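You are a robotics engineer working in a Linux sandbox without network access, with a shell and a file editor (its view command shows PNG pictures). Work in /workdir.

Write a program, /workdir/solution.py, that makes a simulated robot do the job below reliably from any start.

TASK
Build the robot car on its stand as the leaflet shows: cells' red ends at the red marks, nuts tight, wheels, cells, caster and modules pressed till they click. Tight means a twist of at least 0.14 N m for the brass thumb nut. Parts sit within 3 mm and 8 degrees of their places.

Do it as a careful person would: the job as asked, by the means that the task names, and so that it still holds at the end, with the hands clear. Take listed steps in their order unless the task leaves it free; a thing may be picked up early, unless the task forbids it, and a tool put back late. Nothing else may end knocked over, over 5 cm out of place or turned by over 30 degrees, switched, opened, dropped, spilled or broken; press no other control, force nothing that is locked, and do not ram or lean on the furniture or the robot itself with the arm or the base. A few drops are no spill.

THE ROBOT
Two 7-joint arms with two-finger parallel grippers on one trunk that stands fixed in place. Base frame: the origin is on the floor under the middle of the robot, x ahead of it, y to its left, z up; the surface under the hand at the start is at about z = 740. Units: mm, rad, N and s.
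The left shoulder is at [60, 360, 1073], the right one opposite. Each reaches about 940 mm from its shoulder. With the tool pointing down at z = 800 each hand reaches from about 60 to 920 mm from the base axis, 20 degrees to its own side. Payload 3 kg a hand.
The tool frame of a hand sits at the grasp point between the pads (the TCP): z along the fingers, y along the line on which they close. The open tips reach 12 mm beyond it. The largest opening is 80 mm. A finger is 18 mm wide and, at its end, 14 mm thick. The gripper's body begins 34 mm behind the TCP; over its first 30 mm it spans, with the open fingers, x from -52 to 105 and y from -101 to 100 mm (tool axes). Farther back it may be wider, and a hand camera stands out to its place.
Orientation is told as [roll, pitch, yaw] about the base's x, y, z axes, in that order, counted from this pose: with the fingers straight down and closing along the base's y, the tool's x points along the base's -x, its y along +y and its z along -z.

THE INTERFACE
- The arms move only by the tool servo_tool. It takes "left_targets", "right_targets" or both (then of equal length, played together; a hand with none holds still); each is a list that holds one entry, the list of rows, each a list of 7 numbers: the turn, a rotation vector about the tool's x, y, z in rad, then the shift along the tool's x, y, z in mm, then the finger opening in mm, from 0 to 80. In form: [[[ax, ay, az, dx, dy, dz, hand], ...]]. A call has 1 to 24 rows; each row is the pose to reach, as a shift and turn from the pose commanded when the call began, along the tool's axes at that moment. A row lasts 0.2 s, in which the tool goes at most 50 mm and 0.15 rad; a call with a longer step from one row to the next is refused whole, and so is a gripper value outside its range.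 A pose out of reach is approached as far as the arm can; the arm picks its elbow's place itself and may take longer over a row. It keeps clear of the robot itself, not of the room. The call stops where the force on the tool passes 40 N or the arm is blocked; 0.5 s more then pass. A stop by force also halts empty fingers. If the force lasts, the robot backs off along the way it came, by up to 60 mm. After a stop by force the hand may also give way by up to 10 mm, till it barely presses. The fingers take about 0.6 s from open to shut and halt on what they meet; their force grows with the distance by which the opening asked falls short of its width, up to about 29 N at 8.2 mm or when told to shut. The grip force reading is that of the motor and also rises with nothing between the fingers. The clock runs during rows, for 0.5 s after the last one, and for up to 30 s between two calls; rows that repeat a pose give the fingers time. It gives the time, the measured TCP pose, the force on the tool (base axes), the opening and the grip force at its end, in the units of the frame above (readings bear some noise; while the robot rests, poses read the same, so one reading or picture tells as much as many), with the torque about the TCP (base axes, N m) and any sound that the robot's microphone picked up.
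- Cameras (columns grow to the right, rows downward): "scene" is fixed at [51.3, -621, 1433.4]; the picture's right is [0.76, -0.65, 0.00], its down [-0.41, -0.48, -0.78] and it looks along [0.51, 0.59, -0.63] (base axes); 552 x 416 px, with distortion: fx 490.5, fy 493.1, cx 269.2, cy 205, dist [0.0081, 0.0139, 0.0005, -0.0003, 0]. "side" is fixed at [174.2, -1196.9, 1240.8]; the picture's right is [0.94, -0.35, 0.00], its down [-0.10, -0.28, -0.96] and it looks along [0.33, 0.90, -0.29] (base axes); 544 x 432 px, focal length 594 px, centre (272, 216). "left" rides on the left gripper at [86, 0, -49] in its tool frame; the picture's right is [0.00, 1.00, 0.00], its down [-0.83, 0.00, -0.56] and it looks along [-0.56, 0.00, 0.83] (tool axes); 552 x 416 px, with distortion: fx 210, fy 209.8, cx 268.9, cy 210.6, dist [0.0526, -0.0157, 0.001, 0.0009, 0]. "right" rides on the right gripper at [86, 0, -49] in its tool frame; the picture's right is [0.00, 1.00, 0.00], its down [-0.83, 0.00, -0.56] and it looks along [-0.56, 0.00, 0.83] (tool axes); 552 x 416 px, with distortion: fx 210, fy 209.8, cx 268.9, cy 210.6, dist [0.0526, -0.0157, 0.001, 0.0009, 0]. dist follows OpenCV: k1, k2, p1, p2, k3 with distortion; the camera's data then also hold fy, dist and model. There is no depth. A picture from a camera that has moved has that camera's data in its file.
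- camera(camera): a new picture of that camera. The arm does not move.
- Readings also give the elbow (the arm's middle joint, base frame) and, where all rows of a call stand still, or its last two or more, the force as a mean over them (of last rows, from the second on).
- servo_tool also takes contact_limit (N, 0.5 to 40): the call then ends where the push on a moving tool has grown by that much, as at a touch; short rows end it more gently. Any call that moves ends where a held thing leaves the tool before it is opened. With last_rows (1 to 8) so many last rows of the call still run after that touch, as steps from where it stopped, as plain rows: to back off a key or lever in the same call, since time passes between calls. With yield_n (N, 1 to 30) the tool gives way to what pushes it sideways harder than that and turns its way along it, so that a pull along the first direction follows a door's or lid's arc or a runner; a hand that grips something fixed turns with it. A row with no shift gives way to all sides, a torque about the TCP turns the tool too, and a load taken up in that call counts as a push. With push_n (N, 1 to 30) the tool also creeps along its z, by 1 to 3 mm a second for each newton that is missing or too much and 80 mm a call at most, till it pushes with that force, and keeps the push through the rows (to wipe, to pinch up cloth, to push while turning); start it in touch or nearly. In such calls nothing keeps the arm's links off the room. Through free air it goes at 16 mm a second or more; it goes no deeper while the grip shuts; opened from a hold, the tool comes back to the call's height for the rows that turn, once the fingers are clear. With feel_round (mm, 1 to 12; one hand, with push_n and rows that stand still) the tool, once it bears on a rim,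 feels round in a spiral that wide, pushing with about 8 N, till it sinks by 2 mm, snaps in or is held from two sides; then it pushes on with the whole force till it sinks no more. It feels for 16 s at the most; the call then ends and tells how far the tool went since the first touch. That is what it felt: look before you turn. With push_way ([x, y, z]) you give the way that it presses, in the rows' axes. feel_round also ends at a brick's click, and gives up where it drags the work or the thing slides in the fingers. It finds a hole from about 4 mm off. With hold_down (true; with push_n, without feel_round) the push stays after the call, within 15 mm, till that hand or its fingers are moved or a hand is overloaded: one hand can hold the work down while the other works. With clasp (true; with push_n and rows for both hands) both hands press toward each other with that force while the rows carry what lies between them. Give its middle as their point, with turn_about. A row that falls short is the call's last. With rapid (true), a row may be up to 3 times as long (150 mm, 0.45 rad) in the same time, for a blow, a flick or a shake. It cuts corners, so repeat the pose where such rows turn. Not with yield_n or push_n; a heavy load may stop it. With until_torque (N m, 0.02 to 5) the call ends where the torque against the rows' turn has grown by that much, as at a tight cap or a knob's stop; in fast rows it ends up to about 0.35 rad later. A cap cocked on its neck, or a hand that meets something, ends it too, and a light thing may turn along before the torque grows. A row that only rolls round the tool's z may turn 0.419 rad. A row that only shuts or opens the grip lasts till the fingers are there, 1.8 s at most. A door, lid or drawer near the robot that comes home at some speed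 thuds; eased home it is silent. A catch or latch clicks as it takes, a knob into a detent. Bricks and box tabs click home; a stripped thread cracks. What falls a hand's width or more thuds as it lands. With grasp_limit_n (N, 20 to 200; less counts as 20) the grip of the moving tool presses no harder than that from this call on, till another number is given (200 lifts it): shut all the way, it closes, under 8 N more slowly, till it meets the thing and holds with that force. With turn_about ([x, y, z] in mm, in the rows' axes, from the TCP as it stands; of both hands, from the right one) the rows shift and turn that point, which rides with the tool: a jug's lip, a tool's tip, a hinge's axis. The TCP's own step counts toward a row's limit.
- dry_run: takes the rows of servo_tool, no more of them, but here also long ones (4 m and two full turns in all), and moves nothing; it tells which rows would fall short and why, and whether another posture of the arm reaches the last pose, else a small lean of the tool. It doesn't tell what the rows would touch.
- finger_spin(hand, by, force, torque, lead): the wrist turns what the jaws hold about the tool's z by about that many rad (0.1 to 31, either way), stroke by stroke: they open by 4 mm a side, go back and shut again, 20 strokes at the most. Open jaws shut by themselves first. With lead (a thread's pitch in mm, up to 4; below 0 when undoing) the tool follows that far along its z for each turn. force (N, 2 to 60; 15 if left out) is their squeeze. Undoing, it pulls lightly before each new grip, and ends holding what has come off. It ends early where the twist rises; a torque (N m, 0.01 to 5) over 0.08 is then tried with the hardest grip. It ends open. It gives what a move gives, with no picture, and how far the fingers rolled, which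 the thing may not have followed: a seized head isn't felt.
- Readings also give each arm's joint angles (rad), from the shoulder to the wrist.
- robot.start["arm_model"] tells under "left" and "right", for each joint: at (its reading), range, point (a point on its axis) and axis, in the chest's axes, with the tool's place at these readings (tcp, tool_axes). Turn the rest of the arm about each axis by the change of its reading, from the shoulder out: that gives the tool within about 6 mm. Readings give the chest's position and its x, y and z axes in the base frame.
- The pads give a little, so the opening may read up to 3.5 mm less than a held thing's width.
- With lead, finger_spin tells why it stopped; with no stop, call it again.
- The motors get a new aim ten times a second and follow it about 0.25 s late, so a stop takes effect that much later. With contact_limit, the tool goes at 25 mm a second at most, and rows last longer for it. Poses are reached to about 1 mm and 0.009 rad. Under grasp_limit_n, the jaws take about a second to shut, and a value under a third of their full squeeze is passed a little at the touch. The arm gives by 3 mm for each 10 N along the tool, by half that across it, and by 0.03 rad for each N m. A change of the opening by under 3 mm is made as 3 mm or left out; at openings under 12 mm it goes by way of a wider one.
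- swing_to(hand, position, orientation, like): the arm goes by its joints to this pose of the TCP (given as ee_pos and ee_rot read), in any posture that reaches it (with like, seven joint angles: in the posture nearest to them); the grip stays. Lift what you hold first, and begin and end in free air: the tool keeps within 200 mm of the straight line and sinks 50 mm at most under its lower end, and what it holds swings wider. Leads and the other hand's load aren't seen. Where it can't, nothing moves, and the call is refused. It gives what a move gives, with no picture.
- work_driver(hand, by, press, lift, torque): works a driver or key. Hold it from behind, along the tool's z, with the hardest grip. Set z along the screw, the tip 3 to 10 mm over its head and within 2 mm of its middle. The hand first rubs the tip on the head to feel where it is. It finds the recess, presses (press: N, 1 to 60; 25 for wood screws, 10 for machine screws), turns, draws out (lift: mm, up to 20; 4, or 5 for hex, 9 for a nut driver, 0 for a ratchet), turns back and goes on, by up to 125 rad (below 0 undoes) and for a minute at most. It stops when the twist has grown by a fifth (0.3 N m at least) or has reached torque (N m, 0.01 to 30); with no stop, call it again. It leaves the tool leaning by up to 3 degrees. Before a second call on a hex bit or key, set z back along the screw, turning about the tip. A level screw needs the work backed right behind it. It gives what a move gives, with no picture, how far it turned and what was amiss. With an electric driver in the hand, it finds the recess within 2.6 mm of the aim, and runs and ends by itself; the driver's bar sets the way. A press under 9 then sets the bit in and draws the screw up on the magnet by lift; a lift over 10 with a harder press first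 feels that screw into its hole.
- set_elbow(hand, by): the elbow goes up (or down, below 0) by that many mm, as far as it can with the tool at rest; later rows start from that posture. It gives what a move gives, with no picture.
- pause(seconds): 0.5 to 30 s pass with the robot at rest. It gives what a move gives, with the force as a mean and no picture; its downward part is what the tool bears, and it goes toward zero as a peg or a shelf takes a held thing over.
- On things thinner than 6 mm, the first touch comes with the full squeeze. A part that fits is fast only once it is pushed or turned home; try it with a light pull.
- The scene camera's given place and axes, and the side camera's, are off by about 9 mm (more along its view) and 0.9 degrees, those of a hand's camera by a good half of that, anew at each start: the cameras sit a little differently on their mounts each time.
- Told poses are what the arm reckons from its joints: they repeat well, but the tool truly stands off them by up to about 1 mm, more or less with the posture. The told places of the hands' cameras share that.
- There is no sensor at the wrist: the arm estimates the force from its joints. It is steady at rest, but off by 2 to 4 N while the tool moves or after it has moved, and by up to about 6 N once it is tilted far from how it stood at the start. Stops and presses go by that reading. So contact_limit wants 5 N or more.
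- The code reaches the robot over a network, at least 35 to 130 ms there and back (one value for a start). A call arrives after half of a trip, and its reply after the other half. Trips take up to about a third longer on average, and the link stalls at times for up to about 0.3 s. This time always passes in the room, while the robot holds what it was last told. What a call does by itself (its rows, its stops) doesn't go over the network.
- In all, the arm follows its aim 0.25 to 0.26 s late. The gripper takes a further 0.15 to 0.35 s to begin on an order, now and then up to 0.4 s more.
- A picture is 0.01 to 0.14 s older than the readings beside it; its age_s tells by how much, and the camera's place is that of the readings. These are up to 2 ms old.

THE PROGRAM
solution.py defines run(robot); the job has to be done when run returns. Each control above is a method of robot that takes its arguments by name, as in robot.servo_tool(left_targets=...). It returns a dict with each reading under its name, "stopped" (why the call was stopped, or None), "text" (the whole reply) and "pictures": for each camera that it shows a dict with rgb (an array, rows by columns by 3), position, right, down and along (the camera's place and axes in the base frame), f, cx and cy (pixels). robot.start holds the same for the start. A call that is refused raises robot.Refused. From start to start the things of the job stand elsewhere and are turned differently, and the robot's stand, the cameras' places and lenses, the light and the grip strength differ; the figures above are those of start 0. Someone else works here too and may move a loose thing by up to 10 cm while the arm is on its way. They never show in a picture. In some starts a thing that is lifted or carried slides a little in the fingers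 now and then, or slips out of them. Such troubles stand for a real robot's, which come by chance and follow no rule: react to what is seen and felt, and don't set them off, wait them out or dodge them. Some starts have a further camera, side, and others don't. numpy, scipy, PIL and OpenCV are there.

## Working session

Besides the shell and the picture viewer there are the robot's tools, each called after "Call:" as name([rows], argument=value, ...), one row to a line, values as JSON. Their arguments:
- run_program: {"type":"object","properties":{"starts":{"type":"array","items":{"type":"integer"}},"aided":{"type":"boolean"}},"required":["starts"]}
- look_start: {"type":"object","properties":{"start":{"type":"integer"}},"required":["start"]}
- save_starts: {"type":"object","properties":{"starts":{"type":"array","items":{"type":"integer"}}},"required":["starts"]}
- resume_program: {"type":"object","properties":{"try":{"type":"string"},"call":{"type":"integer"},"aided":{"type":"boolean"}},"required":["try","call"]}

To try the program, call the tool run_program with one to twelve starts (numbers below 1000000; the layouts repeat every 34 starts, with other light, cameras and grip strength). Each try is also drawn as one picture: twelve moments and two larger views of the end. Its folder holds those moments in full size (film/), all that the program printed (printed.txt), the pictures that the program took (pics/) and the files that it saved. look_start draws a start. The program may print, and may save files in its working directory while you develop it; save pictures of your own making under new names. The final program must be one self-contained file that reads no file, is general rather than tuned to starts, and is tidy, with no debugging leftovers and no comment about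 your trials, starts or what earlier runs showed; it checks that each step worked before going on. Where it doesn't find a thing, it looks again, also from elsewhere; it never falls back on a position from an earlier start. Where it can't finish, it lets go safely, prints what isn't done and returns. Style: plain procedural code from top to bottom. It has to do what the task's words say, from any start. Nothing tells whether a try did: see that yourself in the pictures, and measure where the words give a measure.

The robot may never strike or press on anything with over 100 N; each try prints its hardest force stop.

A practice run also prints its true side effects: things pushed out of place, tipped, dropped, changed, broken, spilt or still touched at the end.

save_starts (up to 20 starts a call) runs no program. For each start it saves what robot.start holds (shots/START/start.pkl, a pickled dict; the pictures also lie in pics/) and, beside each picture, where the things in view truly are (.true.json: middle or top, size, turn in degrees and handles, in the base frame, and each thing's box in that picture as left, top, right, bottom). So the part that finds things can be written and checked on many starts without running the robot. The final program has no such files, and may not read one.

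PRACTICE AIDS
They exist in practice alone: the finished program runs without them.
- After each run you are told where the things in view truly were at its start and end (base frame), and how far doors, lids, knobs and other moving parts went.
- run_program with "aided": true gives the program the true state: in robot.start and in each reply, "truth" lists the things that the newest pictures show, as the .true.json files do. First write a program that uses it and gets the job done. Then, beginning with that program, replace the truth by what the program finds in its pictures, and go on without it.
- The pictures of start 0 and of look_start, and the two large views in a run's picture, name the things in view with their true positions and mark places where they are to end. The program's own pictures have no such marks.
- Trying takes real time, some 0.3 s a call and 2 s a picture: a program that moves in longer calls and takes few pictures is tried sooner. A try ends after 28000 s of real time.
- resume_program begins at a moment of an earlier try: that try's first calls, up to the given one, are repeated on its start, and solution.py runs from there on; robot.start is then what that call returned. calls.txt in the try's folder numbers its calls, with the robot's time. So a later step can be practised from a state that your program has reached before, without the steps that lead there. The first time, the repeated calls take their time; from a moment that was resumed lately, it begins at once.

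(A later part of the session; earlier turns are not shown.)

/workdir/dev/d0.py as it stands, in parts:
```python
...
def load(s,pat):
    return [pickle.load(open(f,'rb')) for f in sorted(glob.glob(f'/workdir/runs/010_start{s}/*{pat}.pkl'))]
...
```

```bash
cd /workdir; cat src/i_job.py
```

```text
# ---------------------------------------------------------------- taking and putting down

def grip_on(thing, plan):
    """The tool's pose for a planned grip on a part as it is now seen. A grip askew has no room to spare, and keeps its planned turn."""
    tool = thing["pose"] @ plan["grip"]
    return frame(tool[:3, 3], (plan["pose"] @ plan["grip"])[:3, :3]) if plan["askew"] else tool


def take_aim(world, thing, plan):
    """Brings the open hand over a part and measures where that lies. Gives the pose in which to grip it."""
    arm, kind = plan["arm"], thing["kind"]
    set_fingers(world, arm, plan["width"] + 24)
    swing(world, arm, plan["above"])
    views = two_views(world, arm, middle_at(thing))
    if not spot_again(world, thing, views, 25 + 0.6 * radius_of(kind)):
        show(views, thing, [])
        raise Surprise("it is not where it was")
    lean = 3 if may_lean(thing) else 0.4
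    thing["pose"] = same_twin(kind, refine(world, thing, views, (2, 2, 0.6, lean, lean, 4))[0], plan["pose"])
    log("found", inverse(plan["pose"]) @ thing["pose"])
    tool = grip_on(thing, plan)
    if gap_between(kind, thing["pose"], plan["pose"]) > 8 or not has_room(world, arm, tool, plan["opening"], cloud_without(world, thing)):
        show(views, thing, [])
        raise Surprise("it lies otherwise than thought")
    arm["order"] = plan["opening"]
    if glide(world, arm, frame(22 * way_off(tool)) @ tool, contact_limit=12):
        raise Setback("the hand met something")
    views.append(look(world, arm))
    if is_gone(world, thing, views[-1]):
        show(views, thing, [])
        thing.update(state="lost", sure=False)
        raise Surprise("it has been moved")
    thing["pose"] = same_twin(kind, refine(world, thing, views, (1, 1, 0.4, lean, lean, 2), (1.2, 1, 1))[0], plan["pose"])
    log("hover", inverse(plan["pose"]) @ thing["pose"])
    show(views, thing, neighbours(world, thing))
    return grip_on(thing, plan)


def check_free(world, arm, thing):
    """Lifts a part a little out of its seat. If the car comes along, it is let go again, to be pressed once more."""
    base, views = world["done"].get("deck", world["car"]), [look(world, arm)]
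    lift(world, arm, 8, pace=3)
    views.append(look(world, arm))
    before, after = (refine(world, base, [view], (0.5, 0.5, 0.5, 0.2, 0.2, 0.5))[1] for view in views)
    log("free", before, after)
    if after < 0.75 * before - 0.1:
        glide(world, arm, thing["taken at"], pace=2, contact_limit=7)
        let_go(world, arm, thing["plan"]["opening"])
        thing["tries"] = 1
        raise Setback("it is stuck in its seat")


def pick(world, thing, plan):
    """Takes a part up, and notes how it looks in the hand."""
    arm, pressed = plan["arm"], thing["tries"] > 0
    goal = take_aim(world, thing, plan)
    glide(world, arm, frame(16 * way_off(goal)) @ goal)
    if not glide(world, arm, frame(4 * way_off(goal)) @ goal, pace=3, contact_limit=7):
        glide(world, arm, goal, pace=1, contact_limit=7)
    log("down", inverse(goal) @ arm["tool"], arm["force"])
    if (arm["tool"] - goal)[2, 3] > 2:
        raise Setback("the fingers met something")
    off, out = inverse(arm["tool"]) @ goal, way_out(world, thing)
    set_fingers(world, arm, 0)
    log("shut", arm["opening"], plan["width"], inverse(goal) @ arm["tool"], arm["force"])
    if not narrowest(thing["kind"], plan) - 3.5 < arm["opening"] < (plan["opening"] - 2 if plan["askew"] else plan["width"] + 1.5):
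        set_fingers(world, arm, plan["opening"])
        raise Setback("the fingers did not take it as planned")
    gripped = frame(off[:3, 3] * (1, 0, 1), turn_of(off) * (0, 1, 0)) @ inverse(plan["grip"])
    thing.update({"state": "held", "in hand": gripped, "gripped": gripped, "plan": plan, "taken at": arm["tool"],
                  "clicks": world["clicks"], "tight": False, "tries": 0})
    arm["load"] = thing
    if pressed:
        check_free(world, arm, thing)
    lift(world, arm, 4, pace=4)
    view = look(world, arm)
    thing["first seen"], thing["first agreement"] = in_hand(arm, view, gripped)
    log("first", thing["first agreement"], rel(thing["kind"], thing["first seen"], gripped))
    show_load([view], arm)
    if out.any() and has_room(world, arm, frame(out) @ arm["tool"], arm["opening"], cloud_without(world, thing)):
        goal = frame(out) @ goal
        glide(world, arm, shift(z=4) @ goal, pace=4)
    glide(world, arm, risen(world, goal, RISE), pace=15)


def let_go(world, arm, opening):
    thing, arm["load"] = arm["load"], None
    thing.update(pose=arm["tool"] @ thing["in hand"], state="loose")
    set_fingers(world, arm, opening)


def lay_down(world, arm, goal):
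    """Lowers the held part till it rests, lets it go and sees how it came to lie."""
    thing = arm["load"]
    glide(world, arm, shift(z=14) @ goal)
    glide(world, arm, shift(z=-0.3) @ goal, pace=1.5, contact_limit=5)
    log("set", (arm["tool"] - goal)[:3, 3], arm["force"])
    let_go(world, arm, thing["plan"]["opening"])
    lift(world, arm, 20, pace=8)
    glide(world, arm, risen(world, goal, RISE))
    thing["pose"] = settled(world, thing["kind"], thing["pose"])
    views = [look(world, arm)]
    log("laid", thing["pose"])
    spot_again(world, thing, views, 40)
    log("rests", thing["pose"], thing["state"], thing["sure"])
    show(views, thing, [])


def set_down(world, thing, plan):
    """Takes the held part to its free spot."""
    arm = plan["arm"]
    swing(world, arm, plan["over"])
    if not plan["askew"]:
        locate_load(arm, look(world, arm))
    goal = plan["goal"] @ inverse(thing["in hand"])
    if not has_room(world, arm, goal, plan["opening"], cloud_without(world, thing)):
        goal = plan["goal"] @ plan["grip"]
    thing["spots"].append(goal[:2, 3])
    lay_down(world, arm, goal)


def sweep_aside(world, thing, plan):
    """Pushes a part along the table with the back of one finger."""
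    arm, sweep = plan["arm"], plan["sweep"]
    start = take_aim(world, thing, plan)
    glide(world, arm, start, pace=2, contact_limit=7)
    if (arm["tool"] - start)[2, 3] > 3:
        raise Setback("the finger met something")
    glide(world, arm, frame(sweep) @ arm["tool"], pace=3, contact_limit=7)
    share = (arm["tool"] - start)[:3, 3] @ sweep / (sweep @ sweep)
    log("swept", share, (arm["tool"] - start)[:3, 3], arm["force"])
    thing.update(pose=frame(share * (plan["goal"] - plan["pose"])[:3, 3]) @ thing["pose"], sure=False)
    end = frame((share - 0.06) * sweep) @ start
    glide(world, arm, shift(z=20) @ end, pace=8)
    glide(world, arm, risen(world, end, RISE))
    if share < 0.5:
        raise Setback("it would not slide")


def rise_clear(world, arm):
    """Lifts a hand that stands low, till it is above the things."""
    height = TABLE + 85 - arm["tool"][2, 3] + 45 * (length((arm["tool"] - world["car"]["pose"])[:2, 3]) < 130)
    if height > 5:
        glide(world, arm, risen(world, arm["tool"], height), pace=5, contact_limit=15)


def recover(world):
    """After a setback: lifts the hands clear, and puts what they hold back where it came from."""
    for arm in world["arms"].values():
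        for _ in range(3):
            try:
                rise_clear(world, arm)
                if arm["load"]:
                    swing(world, arm, arm["load"]["plan"]["above"])
                    lay_down(world, arm, arm["load"]["taken at"])
                break
            except Setback as setback:
                log("SETBACK in recover", setback)
                continue
        else:
            raise Failure("the hand can't be freed")


# ---------------------------------------------------------------- fitting

SPOTS = sorted(itertools.product((0, 1.7, -1.7), repeat=2), key=lambda spot: abs(spot[0]) + 1.1 * abs(spot[1]))


def has_clicked(world, thing):
    return world["clicks"] > thing["clicks"]


def short_of(arm, goal, way):
    return (goal - arm["tool"])[:3, 3] @ way


def push(world, arm, way, force, aside=np.zeros(3), **options):
    turn = arm["tool"][:3, :3]
    rows = [[0, 0, 0, *(min(k / 3, 1) * aside @ turn), arm["order"]] for k in range(1, 8)]
    return play(world, arm, rows, push_n=force, push_way=(way @ turn).tolist(), **options)


def press(world, arm, thing, way, most=30):
    """Pushes harder by steps till the part clicks, making up for the arm's give to the side; then eases off."""
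    start, aside = arm["tool"][:3, 3], np.zeros(3)
    for force in (5, 9, 13, 17, 21, 25, 30):
        drift = start - arm["tool"][:3, 3]
        if has_clicked(world, thing) or force > most or drift @ way < -12 or length(np.cross(drift, way)) > 3:
            break
        more = np.clip(aside + drift - way * (drift @ way), -2, 2) - aside
        push(world, arm, way, force, more)
        aside += more
        log("  press", force, arm["tool"][:3, 3] - start, arm["force"], arm["opening"])
    push(world, arm, way, 1, -0.7 * aside)
    log("  eased", arm["tool"][:3, 3] - start, arm["force"])


def reseat_car(world):
    """Draws the car back by its studs when it has come to sit on a post of its stand, so that it drops between the posts."""
    car, stand, cloud = world["car"]["pose"], settled(world, "chassis", np.median(world["seated"], 0)), cloud_without(world, None)
    for stud in (50 * X, -50 * X):
        move = (carry(stand, stud) - carry(car, stud) + 30 * car[:3, 2]) * (1, 1, 0)
        tools = [hand_pose(carry(car, stud + 39 * Z), closing, Z, lean) for closing in (Y, -Y) for lean in UPRIGHT[0]]
        opening = GRIPS["nut"][1] + 12
        arm, above, tool = either_hand(world, tools, opening, cloud, np.array([4 * abs(tool[2, 0]) for tool in tools]))
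        set_fingers(world, arm, opening)
        swing(world, arm, above)
        glide(world, arm, shift(z=20) @ tool)
        if glide(world, arm, tool, pace=2, contact_limit=7):
            lift(world, arm, 2)
        set_fingers(world, arm, 0)
        glide(world, arm, frame(move) @ arm["tool"], pace=0.7, contact_limit=7)
        log("shove", move, (arm["tool"] - tool)[:3, 3], arm["force"], arm["opening"])
        set_fingers(world, arm, opening)
        lift(world, arm, RISE)
    move_car(world, stand @ inverse(car))


def check_seated(world):
    """Puts the car right if it was last seen askew."""
    if length(world["car"]["pose"][:2, 2]) > 0.018 and world["nudges"] < 4:
        world["nudges"] += 1
        reseat_car(world)
        raise Surprise("the car sat askew on its stand")


def measure_seat(world, thing, step, plan):
    """Looks at a part's seat while the hand is still empty."""
    arm = plan["arm"]
    set_fingers(world, arm, 80)
    swing(world, arm, plan["over"])
    views = two_views(world, arm, seat_of(step)[:3, 3])
    locate_host(world, step["host"], views)
    check_seated(world)
    thing["seen before"] = arm, plan["over"], views, seat_of(step)


def line_up(world, thing, step, plan, views):
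    """Holds a part just short of its seat. Gives the hand's pose with the part at home."""
    arm, host, way = plan["arm"], step["host"], step["way"]
    view = look(world, arm)
    locate_load(arm, view)
    show_load([view], arm)
    for back in (5, 2):
        goal = host["pose"] @ plan["seat"] @ inverse(thing["in hand"])
        room = has_room(world, arm, frame(-way * (step["short"] + 0.5)) @ goal, plan["width"] + 2, cloud_without(world, thing))
        if not room or angle_between(thing["kind"], thing["in hand"], thing["gripped"]) > 22:
            raise Setback("it has slid in the fingers")
        near = frame(-way * (step["depth"] + back)) @ goal
        if back == 2:
            settle(world, arm, near)
            log("aim", inverse(near) @ arm["tool"], arm["force"])
            return goal
        if way[2] == 0 and arm["tool"][2, 3] > near[2, 3] + 35:
            glide(world, arm, shift(z=35) @ near)
        glide(world, arm, near, pace=20)
        if thing["kind"] != "deck":
            views = views + [look(world, arm)]
            locate_host(world, host, views)
            show(views, host, neighbours(world, host))


def find_entry(world, thing, step, arm, goal, rim):
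    """Moves the held part toward its seat till it bears. If that is on the rim, it tries all round, and stays where it went deepest."""
    way, shorts = step["way"], {}
    across = np.cross(way, arm["tool"][:3, 1])
    for spot in (*SPOTS, None):
        spot = spot or min(shorts, key=shorts.get)
        aim = frame(spot[0] * across + spot[1] * np.cross(way, across)) @ goal
        if shorts:
            glide(world, arm, frame(-2.5 * way) @ arm["tool"], pace=3)
            glide(world, arm, frame(-way * (max(shorts.values()) + 2)) @ aim, pace=3)
        glide(world, arm, frame(-way * step["short"]) @ aim, pace=1.5, contact_limit=6)
        log("peck" if shorts else "in", (arm["tool"] - goal)[:3, 3], arm["force"])
        shorts[spot] = short_of(arm, goal, way)
        if has_clicked(world, thing) or shorts[spot] < max(rim, shorts[0, 0] - 3):
            return


def slide_in(world, thing, step, arm, goal):
    """Moves the held part into its seat, feeling round if it lands on the rim. Tells whether it is in.

    A part that can be pressed home in the hand is pressed till it clicks.
    """
    way, rim = step["way"], step["short"] + 2.7 if thing["kind"] in ("cell", "motor") else max(step["depth"] - 2, 3.2)
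    find_entry(world, thing, step, arm, goal, rim)
    for again in (False, True):
        if not has_clicked(world, thing) and (again or short_of(arm, goal, way) > rim):
            push(world, arm, way, 10, feel_round=3)
            log("feel", (arm["tool"] - goal)[:3, 3], arm["force"])
        if length(np.cross((arm["tool"] - goal)[:3, 3], way)) > 6 and not has_clicked(world, thing):
            break
        entered = short_of(arm, goal, way) <= rim or has_clicked(world, thing)
        if entered and thing["kind"] == "deck" and short_of(arm, goal, way) > 1.5:
            press(world, arm, thing, way, 9)
        if thing["kind"] in ("cell", "motor", "deck", "nut"):
            return entered
        if entered or again:
            press(world, arm, thing, way)
        if has_clicked(world, thing):
            return True
    return False


def nut_grip(nut, closing, lean):
    """A tool pose on a nut, with the grasp point on its axis."""
    tool = hand_pose(nut[:3, 3], closing, Z, lean)
    return shift(*(nut - tool)[:2, 3], nut[2, 3] + GRIPS["nut"][3][0][1] - lowest_tip(tool, Z, 20)) @ tool


def turn_by_strokes(world, arm, turn):
    """Turns a nut with the hand leaning, for a stud that the upright hand can't reach."""
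    yaws = np.arange(70, -71, -5)
    tools = np.array([frame(arm["tool"][:3, 3]) @ spin(Z, yaw) @ frame(turn=arm["tool"][:3, :3]) for yaw in yaws])
    reached = solve_joints(arm, tools, np.tile(arm["joints"], (len(tools), 1)))[1] & (wrist_reach(arm, tools) < LONGEST - 4)
    if reached.sum() < 5:
        raise Setback("there is no room to turn it")
    first, last = tools[reached][[0, -1]]
    stroke = np.radians(np.ptp(yaws[reached]))
    log("strokes", np.degrees(stroke))
    for k in range(int(turn / stroke) + 1):
        sunk = [shift(z=-min(PITCH * count * stroke / (2 * np.pi), THREAD * turn / 39)) for count in (k, k + 1)]
        glide(world, arm, sunk[0] @ first)
        set_fingers(world, arm, 0)
        glide(world, arm, sunk[1] @ last)
        log("  stroke", k, (arm["tool"] - sunk[1] @ last)[:3, 3], arm["force"], arm["opening"])
        set_fingers(world, arm, GRIPS["nut"][1] + 8)
    glide(world, arm, sunk[1] @ tools[reached][reached.sum() // 2])


def screw_down(world, arm, thing):
    """Turns a nut that sits on its stud till the twist tells that it is tight. Tells whether it did."""
    tools = [nut_grip(thing["pose"], arm["tool"][:3, 1] * (1, 1, 0) / length(arm["tool"][:2, 1]), lean) for lean in (0, 20, -20)]
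    reach = wrist_reach(arm, np.array(tools))
    upright = reach[0] < LONGEST
    settle(world, arm, tools[0 if upright else reach.argmin()])
    for attempt in range(4):
        if upright:
            reply = order(world, "finger_spin", hand=arm["side"], by=31, force=15, torque=0.16, lead=PITCH)
            log("spin", reply["stopped"], reply["fingers rolled"], (arm["tool"] - tools[0])[:3, 3])
            if not reply["stopped"]:
                continue
        else:
            turn_by_strokes(world, arm, 4 if attempt else 42)
        reply = order(world, "finger_spin", hand=arm["side"], by=1 if upright else 0.3, force=30, torque=0.2)
        log("tighten", reply["stopped"], reply["fingers rolled"], (arm["tool"] - tools[0])[:3, 3])
        if "twist" in (reply["stopped"] or ""):
            return True
    return False


def put_in(world, thing, step, plan):
    """Takes the held part to its seat and leaves it there."""
    arm, kind, way, views = plan["arm"], thing["kind"], step["way"], thing["seen before"][2]
    swing(world, arm, plan["over"])
    for again in (False, True):
        goal = line_up(world, thing, step, plan, views)
        if slide_in(world, thing, step, arm, goal):
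            break
        glide(world, arm, frame(-way * (step["depth"] + 5)) @ goal, pace=3, contact_limit=15)
        if again:
            raise Setback("it would not go in")
        lift(world, arm, 45)
        if kind != "deck":
            views = two_views(world, arm, seat_of(step)[:3, 3])
    cloud = cloud_without(world, thing)
    free = [more for more in (8, 14, 20) if has_room(world, arm, arm["tool"], plan["width"] + more + 2, cloud)]
    let_go(world, arm, plan["width"] + (8 if kind == "nut" else max(free, default=4)))
    thing["tight"] = kind == "nut" and screw_down(world, arm, thing)
    thing["pose"] = seat_of(step)
    if way[2] == 0:
        glide(world, arm, frame(-way * (step["depth"] + 10)) @ arm["tool"], pace=8)
    lift(world, arm, 25, pace=8)
    lift(world, arm, 35)


def lies_in_seat(thing, step):
    """Whether a loose part stands in its seat, so that it only has to be pressed or screwed home."""
    kind, seat, way = thing["kind"], seat_of(step), step["way"]
    off = middle_at(thing) - carry(seat, middle_of(MODELS[kind]))
    return length(np.cross(off, way)) < 4.5 and -4 < -off @ way < step["depth"] + 2 and angle_between(kind, thing["pose"], seat) < 15


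def sits_home(world, thing, step):
    """Looks whether a part that gives no click sits in its seat."""
    arm, over = thing["seen before"][:2]
    set_fingers(world, arm, 80)
    swing(world, arm, over)
    views = two_views(world, arm, seat_of(step)[:3, 3])
    locate_host(world, step["host"], views)
    thing["pose"] = seat_of(step)
    pose, agreement = refine(world, thing, views, (2, 2, 3, 3, 3, 3), (2, 1.5, 1.2, 1, 1))
    log("check", agreement, inverse(thing["pose"]) @ pose, gap_between(thing["kind"], pose, thing["pose"]))
    show(views, dict(thing, pose=pose), neighbours(world, thing))
    return agreement > 0.58 and (pose - thing["pose"])[2, 3] < 1.4 and gap_between(thing["kind"], pose, thing["pose"]) < 3


def press_with_tips(world, thing, step, most):
    """Presses a part that lies loose in its seat with the shut fingertips. Tells how far short of home they stay."""
    arm, above, tool = plan_press(world, thing, step)
    way = step["way"]
    set_fingers(world, arm, 0)
    swing(world, arm, above)
    glide(world, arm, frame(20 * (Z - way)) @ tool)
    glide(world, arm, frame(-20 * way) @ tool, pace=5, contact_limit=10)
    glide(world, arm, tool, pace=2, contact_limit=6)
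    log("touch", (arm["tool"] - tool)[:3, 3], arm["force"])
    if short_of(arm, tool, way) < step["depth"] + 4:
        press(world, arm, thing, way, most)
        if thing["kind"] == "cell" and not has_clicked(world, thing):
            for along in (3, -6, 3):
                push(world, arm, way, 9, along * seat_of(step)[:3, 0])
                log("  rub", (arm["tool"] - tool)[:3, 3], arm["force"])
            press(world, arm, thing, way, most)
    left = short_of(arm, tool, way)
    log("pressed", left)
    glide(world, arm, frame(-20 * way) @ tool, pace=8)
    lift(world, arm, 40)
    return left


def screw_again(world, thing, step):
    """Takes a new hold on a nut that sits on its stud, and screws it down. Tells whether it is tight."""
    cloud, seat = cloud_without(world, thing), seat_of(step)
    options = [(*seat_options(world, step, arm, grip, cloud), arm) for arm in world["arms"].values() for grip, _ in fitting_grips(step)]
    cost, _, over, arm = min(options, key=lambda option: option[0])
    if cost == np.inf:
        return False
    set_fingers(world, arm, GRIPS["nut"][1] + 8)
    swing(world, arm, over)
    thing["pose"] = shift(z=np.clip((thing["pose"] - seat)[2, 3] + 1, 1, THREAD + 1)) @ seat
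    tight = screw_down(world, arm, thing)
    lift(world, arm, RISE, pace=8)
    return tight


def make_fast(world, thing, step):
    """Sees to it that a part that lies in its seat is home and fast there. Tells whether it is."""
    if thing["kind"] == "nut":
        return thing["tight"] or screw_again(world, thing, step)
    if thing["kind"] in ("motor", "deck"):
        return sits_home(world, thing, step) or abs(press_with_tips(world, thing, step, 13)) < 2.5
    if not has_clicked(world, thing):
        press_with_tips(world, thing, step, 21 if thing["kind"] == "cell" and thing["tries"] < 2 else 30)
    return has_clicked(world, thing)


# ---------------------------------------------------------------- the job

def move_part(world, thing, plan, step=None):
    """Carries a plan out. A grip that fails, or that brings one surprise after another, is shunned from then on."""
    log_plan(step, plan)
    try:
        if "sweep" in plan:
            sweep_aside(world, thing, plan)
        elif "seat" in plan:
            measure_seat(world, thing, step, plan)
            pick(world, thing, plan)
            put_in(world, thing, step, plan)
        else:
            pick(world, thing, plan)
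            set_down(world, thing, plan)
    except Setback as setback:
        thing["setbacks"] += 1
        if not isinstance(setback, Surprise) or thing["setbacks"] > 2:
            world["shunned"].append(plan["pose"] @ plan["grip"])
            thing["sure"] = False
        raise


def find_lost(world):
    for thing in list(world["things"]):
        if thing["state"] == "lost":
            hunt(world, thing)


def fetch(world, thing):
    """Moves a part to a free spot. Tells whether that could be done. One that lies in its seat is tried only once."""
    for _ in range(8):
        try:
            find_lost(world)
            make_sure(world, thing)
            plan = plan_fetch(world, thing)
            if plan is None:
                return False
            move_part(world, thing, plan)
            if "sweep" not in plan:
                return True
        except Setback as setback:
            log("SETBACK", setback)
            if thing["tries"]:
                raise
            recover(world)
    return False


def make_room(world, thing):
    """Moves the nearest neighbour of a part out of the way. Tells whether there was one to move."""
    near = cKDTree(cloud_of([thing])[1:])
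    others = [(near.query(cloud_of([other])[1::5])[0].min(), other) for other in world["things"]
              if other["state"] == "loose" and other is not thing]
    return any(gap < 90 and fetch(world, other) for gap, other in sorted(others, key=lambda pair: pair[0]))


def do_step(world, step):
    """Fits one part, with all that has to be done for it first. Gives that part."""
    world["shunned"], doubted = [], False
    for _ in range(12):
        try:
            find_lost(world)
            thing = next_part(world, step)
            if lies_in_seat(thing, step) and "seen before" in thing and thing["tries"] < 2:
                thing["tries"] += 1
                if make_fast(world, thing, step):
                    thing.update(pose=seat_of(step), state="fitted")
                    del thing["seen before"]
                    return thing
                thing["state"] = "lost"
                continue
            if any([fetch(world, other) for other in in_the_way(world, step)]):
                continue
            make_sure(world, thing)
            if thing["kind"] == "motor":
                thing["home"] = seat_of(step)
            plan = plan_move(world, thing, step)
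            if plan:
                move_part(world, thing, plan, step)
            elif not doubted:
                log("NO PLAN")
                thing["sure"], doubted = False, True
            elif not make_room(world, thing):
                break
        except Setback as setback:
            log("SETBACK", setback)
            recover(world)
    raise Failure(f"the {step['name']} can't be fitted")


def prepare(world):
    """Finds all parts, and fetches those that the growing car would shut in."""
    for higher in (0, 50):
        if "car" not in world:
            survey(world, higher)
    if "car" not in world:
        raise Failure("the chassis can't be found")
    world["done"]["chassis"] = world["car"]
    find_lost(world)
    for thing in shut_in_later(world, leaflet_steps()):
        fetch(world, thing)


def look_over(world):
    """Sees to it that the finished car sits properly on its stand."""
    for _ in range(4):
        try:
            views = look_at(world, carry(world["car"]["pose"], (-24, 0, POST)), 190, lambda way: 12 * (1 - way @ X))
            locate_host(world, world["done"]["deck"], views)
            show(views, world["car"], neighbours(world, world["car"]))
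            return check_seated(world)
        except Setback as setback:
            log("SETBACK", setback)
            recover(world)
    raise Failure("the car sits askew on its stand")


def stand_clear(world):
    """Lets go of what a hand may still hold, where it comes to bear, and parks the arms."""
    for arm in world["arms"].values():
        try:
            if arm["load"]:
                glide(world, arm, shift(z=TABLE + 13 - arm["tool"][2, 3]) @ arm["tool"], pace=5, contact_limit=6)
                let_go(world, arm, arm["opening"] + 8)
                lift(world, arm, RISE, pace=8)
            if not is_parked(arm):
                swing(world, arm, arm["parked"])
        except Setback as setback:
            print(f"The {arm['side']} arm stays where it is: {setback}.")


def run(robot):
    world = {"robot": robot, "arms": {side: arm_from(robot.start, side) for side in ("left", "right")},
             "things": [], "done": {}, "shunned": [], "clicks": 0, "nudges": 0}
    note(world, robot.start)
    try:
        prepare(world)
        for step in leaflet_steps():
            world["done"][step["name"]] = do_step(world, dict(step, host=world["done"][step["host"]]))
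        look_over(world)
        print("The car is built.")
    except (Failure, Setback) as failure:
        missing = [step["name"] for step in leaflet_steps() if step["name"] not in world["done"]]
        print(f"Stopped: {failure}. Parts not fitted: {', '.join(missing) or 'none'}.")
    stand_clear(world)
```

```bash
cd /workdir; for s in 92 93 94 96 97 98 99 100 101 102 103 104; do echo -n "$s: "; ls runs/035_start$s/pics/*.png | sed 's/.*\///' | sort -n | tail -7 | tr '\n' ' '; echo; tail -1 runs/035_start$s/calls.txt; cat runs/035_start$s/printed.txt; done; cat runs/035_start93/pics/$(ls runs/035_start93/pics | grep json | sort -n | tail -1)
```

```text
92: 1578_left.png 1585_left.png 1589_left.png 1592_left.png 1594_left.png 1598_left.png 1600_left.png 
1530 2639.3 s pause
Stopped: the sonar can't be fitted. Parts not fitted: sonar.
93: 1387_left.png 1390_left.png 1396_left.png 1400_left.png 1402_left.png 1417_left.png 1419_left.png 
1354 2249.4 s pause
The car is built.
94: 1439_left.png 1442_left.png 1448_left.png 1452_left.png 1454_left.png 1469_left.png 1471_left.png 
1405 2454.1 s pause
The car is built.
96: 1393_left.png 1397_left.png 1403_left.png 1407_left.png 1409_left.png 1429_right.png 1431_right.png 
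1365 2232.0 s pause
The car is built.
97: 1280_left.png 1283_left.png 1289_left.png 1293_left.png 1295_left.png 1313_right.png 1315_right.png 
1251 2161.0 s pause
The car is built.
98: 1475_left.png 1478_left.png 1484_left.png 1488_left.png 1490_left.png 1507_left.png 1509_left.png 
1441 2385.6 s pause
The car is built.
99: 1309_left.png 1312_left.png 1318_left.png 1322_left.png 1324_left.png 1342_right.png 1344_right.png 
1282 2189.6 s pause
The car is built.
100: 1267_left.png 1270_left.png 1276_left.png 1280_left.png 1282_left.png 1300_right.png 1302_right.png 
1238 2116.8 s pause
The car is built.
101: 1555_left.png 1558_left.png 1564_left.png 1568_left.png 1570_left.png 1588_right.png 1590_right.png 
1520 2622.5 s pause
The car is built.
102: 1270_left.png 1273_left.png 1279_left.png 1283_left.png 1285_left.png 1301_right.png 1303_right.png 
1238 2191.5 s pause
The car is built.
103: 1387_left.png 1390_left.png 1396_left.png 1400_left.png 1402_left.png 1444_left.png 1446_left.png 
1382 2256.5 s pause
The car is built.
104: 1220_left.png 1223_left.png 1229_left.png 1233_left.png 1235_left.png 1280_right.png 1282_right.png 
1220 2122.1 s pause
The car is built.
{"position": [677.8, -70.2, 917.2], "right": [0.0017, 1.0, 0.0016], "down": [0.4355, -0.0022, 0.9002], "along": [0.9002, -0.0008, -0.4355], "f": 210.0, "cx": 268.9, "cy": 210.6, "fy": 209.8, "dist": [0.0526, -0.0157, 0.001, 0.0009, 0], "model": "radial", "age_s": 0.023}
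```

```bash
cd /workdir; cat > dev/endtile.py <<'E'
import sys, glob, json, os, numpy as np, cv2
run=sys.argv[1]; starts=sys.argv[2].split(','); k=int(sys.argv[3]) if len(sys.argv)>3 else -1
tiles=[]
for s in starts:
    fs=sorted(glob.glob(f'runs/{run}_start{s}/pics/*.png'), key=lambda f:int(os.path.basename(f).split('_')[0]))
    f=fs[k]; im=cv2.imread(f)
    h,w=im.shape[:2]
    c=im[h//2-100:h//2+100, w//2-130:w//2+130]
    c=cv2.resize(c,None,fx=1.9,fy=1.9,interpolation=cv2.INTER_CUBIC)
    cv2.putText(c,f'{s} {os.path.basename(f)}',(4,16),0,0.55,(0,255,255),2)
    tiles.append(c)
while len(tiles)%3: tiles.append(tiles[0]*0)
cv2.imwrite('v/end.png',np.vstack([np.hstack(tiles[i:i+3]) for i in range(0,len(tiles),3)]))
E
python dev/endtile.py 035 93,94,96,97,98,99,100,101,102,103,104 -1
```

```text
(no output)
```

View /workdir/v/end.png

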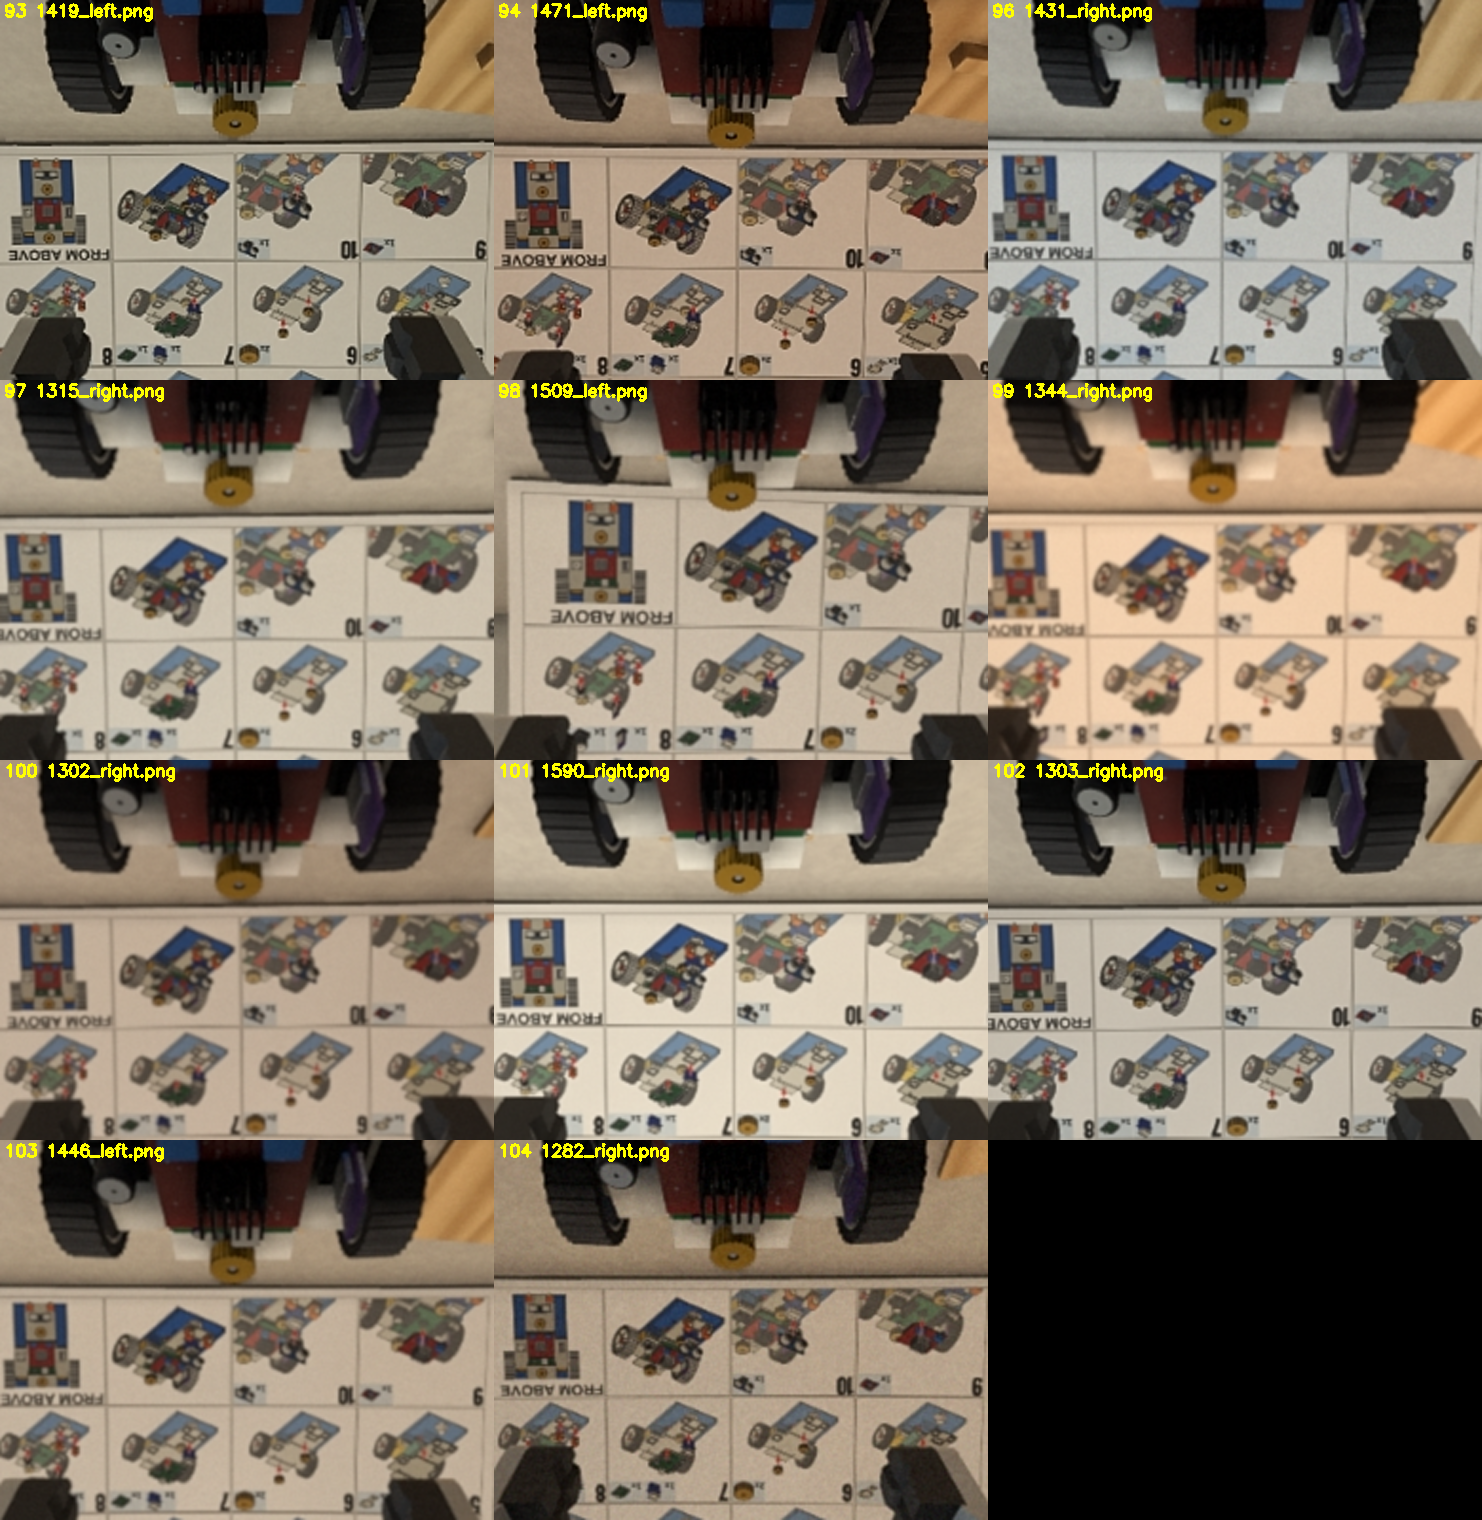

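```bash
cd /workdir; sed -i 's/c=im\[h\/\/2-100:h\/\/2+100, w\/\/2-130:w\/\/2+130\]/y0=int(sys.argv[4]); c=im[y0:y0+190, w\/\/2-120:w\/\/2+120]/; s/fx=1.9,fy=1.9/fx=1.7,fy=1.7/' dev/endtile.py; python dev/endtile.py 035 93,94,96,97,98,99,100,101,102,103,104 -2 60
```

```text
(no output)
```

View /workdir/v/end.png

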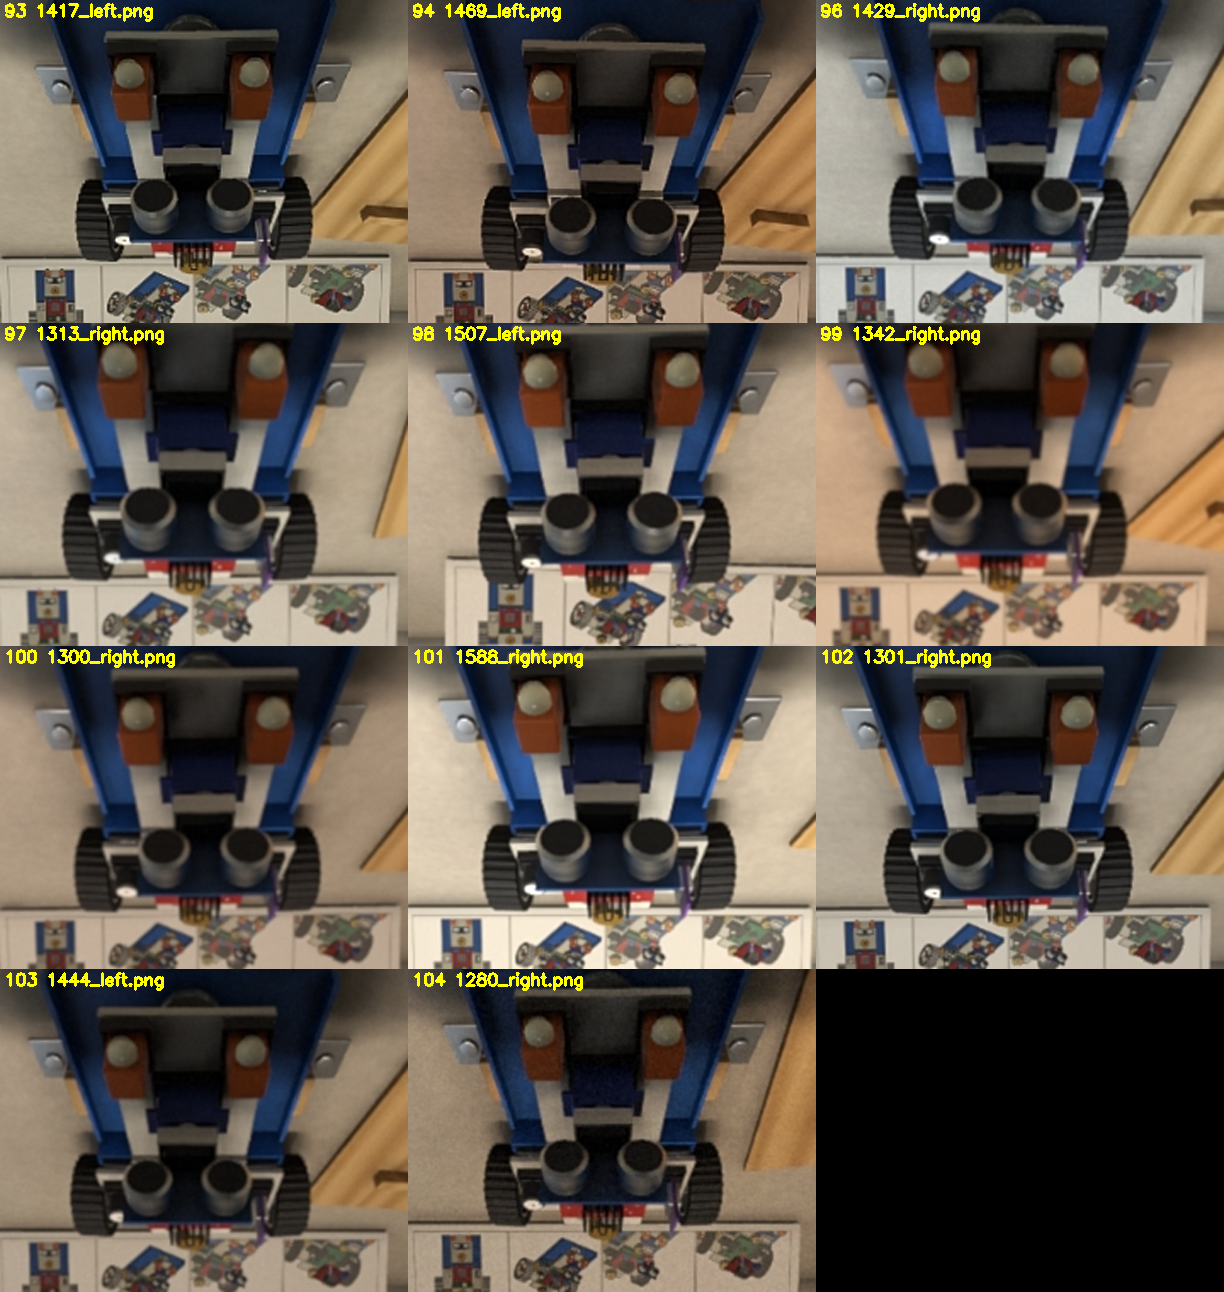

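```bash
cd /workdir; cat > dev/celltile.py <<'E'
import sys, glob, json, os, pickle, numpy as np, cv2
run=sys.argv[1]; starts=sys.argv[2].split(',')
cars=pickle.load(open('dev/carS.pkl','rb'))
def proj(j,P):
    d=P-np.array(j['position']); z=d@np.array(j['along'])
    x=d@np.array(j['right'])/z; y=d@np.array(j['down'])/z
    r=x*x+y*y; k=j.get('dist',[0]*5); s=1+k[0]*r+k[1]*r*r
    return np.stack([j['cx']+j['f']*x*s, j['cy']+j.get('fy',j['f'])*y*s],-1), z
tiles=[]
for s in starts:
    c=cars[int(s)%34]; c=np.asarray(c); o=c[:3,3] if c.ndim==2 else np.array([c[0],c[1],766.6])
    fs=sorted(glob.glob(f'runs/{run}_start{s}/pics/*.png'), key=lambda f:int(os.path.basename(f).split('_')[0]))
    P=np.array([o+(7+dx,dy,16) for dy in (12.5,-12.5) for dx in (-8,0,8,14)])
    best=None
    for f in fs:
        if 'scene' in f or 'side' in f: continue
        j=json.load(open(f[:-4]+'.json')); uv,z=proj(j,P)
        if z.min()<40 or z.max()>200 or uv.min()<45 or uv[:,0].max()>500 or uv[:,1].max()>370: continue
        im=cv2.imread(f); px=np.array([im[int(v)-1:int(v)+2,int(u)-1:int(u)+2].reshape(-1,3).mean(0) for u,v in uv])
        g=(px[:,1]-np.maximum(px[:,2],px[:,0]*0.9))/(px.sum(1)+30)
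        # before the deck: the plate between the cells and front is blue
        uv2,_=proj(j,np.array([o+(-60,12,0),o+(-60,-12,0)]))
        if uv2.min()<0 or uv2[:,0].max()>550 or uv2[:,1].max()>414: continue
        b=np.array([im[int(v),int(u)] for u,v in uv2]).astype(float)
        if np.median(g[:4])>0.04 and np.median(g[4:])>0.04 and (b[:,0]>b[:,2]*1.4).all(): best=(f,j,im)
    if not best: print(s,'none'); continue
    f,j,im=best
    xs,ys=np.meshgrid(np.arange(-55,55,0.36),np.arange(-45,60,0.36))
    G=np.stack([o[0]+ys,o[1]+xs,0*xs+o[2]+12],-1); uv,_=proj(j,G)
    t=cv2.remap(im,uv[...,0].astype('f4'),uv[...,1].astype('f4'),cv2.INTER_CUBIC)
    cv2.putText(t,f'{s} {os.path.basename(f)[:-4]} front=up',(4,16),0,0.55,(0,255,255),2); tiles.append(t)
while len(tiles)%4: tiles.append(tiles[0]*0)
cv2.imwrite('v/end.png',np.vstack([np.hstack(tiles[i:i+4]) for i in range(0,len(tiles),4)]))
E
python dev/celltile.py 035 92,93,94,96,97,98,99,100,101,102,103,104
```

```text
Traceback (most recent call last):
  File "/workdir/dev/celltile.py", line 3, in <module>
    cars=pickle.load(open('dev/carS.pkl','rb'))
                     ~~~~^^^^^^^^^^^^^^^^^^^^^
FileNotFoundError: [Errno 2] No such file or directory: 'dev/carS.pkl'
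```

View /workdir/v/end.png

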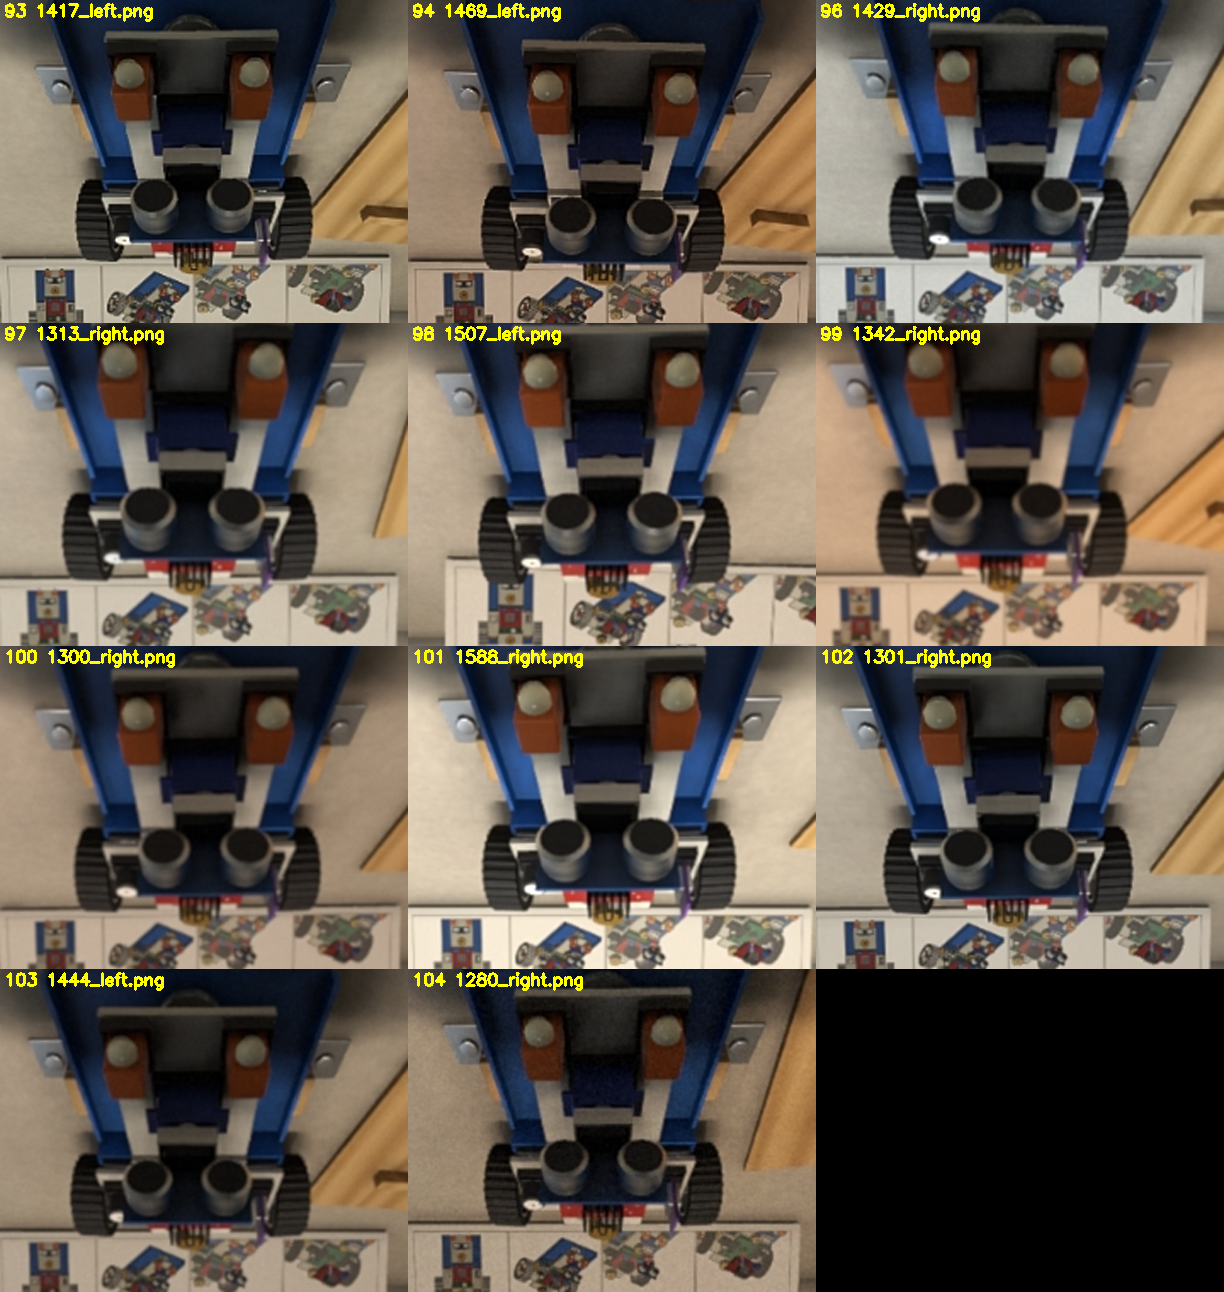

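```bash
cd /workdir; ls dev/*.pkl; ls shots/24 shots/24/pics; python - <<'E'
import json,glob
for f in glob.glob('shots/24/pics/*scene*.true.json'):
    d=json.load(open(f)); print(str(d)[:900])
E
find . -name "car*.pkl" | head
```

```text
dev/car0.pkl
dev/car1.pkl
dev/car10.pkl
dev/car11.pkl
dev/car12.pkl
dev/car13.pkl
dev/car14.pkl
dev/car15.pkl
dev/car16.pkl
dev/car17.pkl
dev/car18.pkl
dev/car19.pkl
dev/car2.pkl
dev/car20.pkl
dev/car21.pkl
dev/car22.pkl
dev/car23.pkl
dev/car24.pkl
dev/car25.pkl
dev/car26.pkl
dev/car27.pkl
dev/car28.pkl
dev/car29.pkl
dev/car3.pkl
dev/car30.pkl
dev/car31.pkl
dev/car32.pkl
dev/car33.pkl
dev/car4.pkl
dev/car5.pkl
dev/car6.pkl
dev/car7.pkl
dev/car8.pkl
dev/car9.pkl
dev/fit4.pkl
dev/fit4c.pkl
dev/fit5.pkl
dev/leaf0.pkl
dev/leaf1.pkl
dev/leaf10.pkl
dev/leaf11.pkl
dev/leaf2.pkl
dev/leaf3.pkl
dev/leaf4.pkl
dev/leaf5.pkl
dev/leaf6.pkl
dev/leaf7.pkl
dev/leaf8.pkl
dev/leaf9.pkl
dev/m0.pkl
dev/mount005.pkl
dev/mounts.pkl
dev/reg_src.pkl
dev/reg_src_028.pkl
dev/things0.pkl
dev/things1.pkl
dev/things10.pkl
dev/things11.pkl
dev/things2.pkl
dev/things3.pkl
dev/things4.pkl
dev/things5.pkl
dev/things6.pkl
dev/things7.pkl
dev/things8.pkl
dev/things9.pkl
dev/tmp.pkl
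dev/w0.pkl
dev/w1.pkl
dev/w10.pkl
dev/w11.pkl
dev/w12.pkl
dev/w13.pkl
dev/w14.pkl
dev/w15.pkl
dev/w16.pkl
dev/w17.pkl
dev/w18.pkl
dev/w19.pkl
dev/w2.pkl
dev/w20.pkl
dev/w21.pkl
dev/w22.pkl
dev/w23.pkl
dev/w24.pkl
dev/w25.pkl
dev/w26.pkl
dev/w27.pkl
dev/w28.pkl
dev/w29.pkl
dev/w3.pkl
dev/w30.pkl
dev/w31.pkl
dev/w32.pkl
dev/w33.pkl
dev/w4.pkl
dev/w5.pkl
dev/w6.pkl
dev/w7.pkl
dev/w8.pkl
dev/w9.pkl
shots/24:
pics
start.pkl

shots/24/pics:
000_left.json
000_left.png
000_left.true.json
000_right.json
000_right.png
000_right.true.json
000_scene.json
000_scene.png
000_scene.true.json
000_side.json
000_side.png
000_side.true.json
{'time_s': 0.0, 'things': [{'name': 'gear motor', 'centre': [657.0, 378.0, 751.0], 'size': [64.0, 22.0, 33.0], 'yaw': 23.0, 'tilt': 90, 'foot_top_z': [740.0, 762.0], 'box': [275, 108, 294, 119]}, {'name': 'gear motor', 'centre': [610.0, -214.0, 751.0], 'size': [64.0, 22.0, 33.0], 'yaw': -29.0, 'tilt': 90, 'foot_top_z': [740.0, 762.0], 'box': [234, 237, 257, 257]}, {'name': 'upper deck', 'centre': [732.0, 152.0, 762.0], 'size': [104.0, 170.0, 9.0], 'yaw': -87.0, 'tilt': 0, 'foot_top_z': [758.0, 767.0], 'box': [273, 145, 329, 170]}, {'name': 'lithium cell', 'centre': [536.0, 262.0, 749.0], 'size': [18.0, 65.0, 18.0], 'yaw': 93.0, 'tilt': 0, 'foot_top_z': [740.0, 758.0], 'box': [234, 128, 253, 135]}, {'name': 'lithium cell', 'centre': [683.0, 233.0, 755.0], 'size': [18.0, 65.0, 18.0], 'yaw': -87.0, 'tilt': 3, 'foot_top_z': [746.0, 765.0], 'box': [277, 136, 298, 143]}, {'name': 'ball caster'
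./dev/car25.pkl
./dev/car7.pkl
./dev/car33.pkl
./dev/car1.pkl
./dev/car18.pkl
./dev/car31.pkl
./dev/car20.pkl
./dev/car12.pkl
./dev/car23.pkl
./dev/car3.pkl
```

```bash
cd /workdir; python - <<'E'
import pickle
c=pickle.load(open('dev/car24.pkl','rb')); print(type(c), c if not isinstance(c,dict) else c.keys())
E
sed -i "s/^cars=.*/cars={i:pickle.load(open(f'dev\/car{i}.pkl','rb')) for i in range(34)}/" dev/celltile.py; python dev/celltile.py 035 92,93,94,96,97,98,99,100,101,102,103,104 && echo ok
```

```text
<class 'numpy.ndarray'> [[ 9.99979534e-01 -1.07855338e-03  6.30625365e-03  7.33544241e+02]
 [ 1.13423597e-03  9.99960346e-01 -8.83284233e-03 -7.29435481e+01]
 [-6.29647689e-03  8.83981434e-03  9.99941104e-01  7.63421638e+02]
 [ 0.00000000e+00  0.00000000e+00  0.00000000e+00  1.00000000e+00]]
96 none
ok
```

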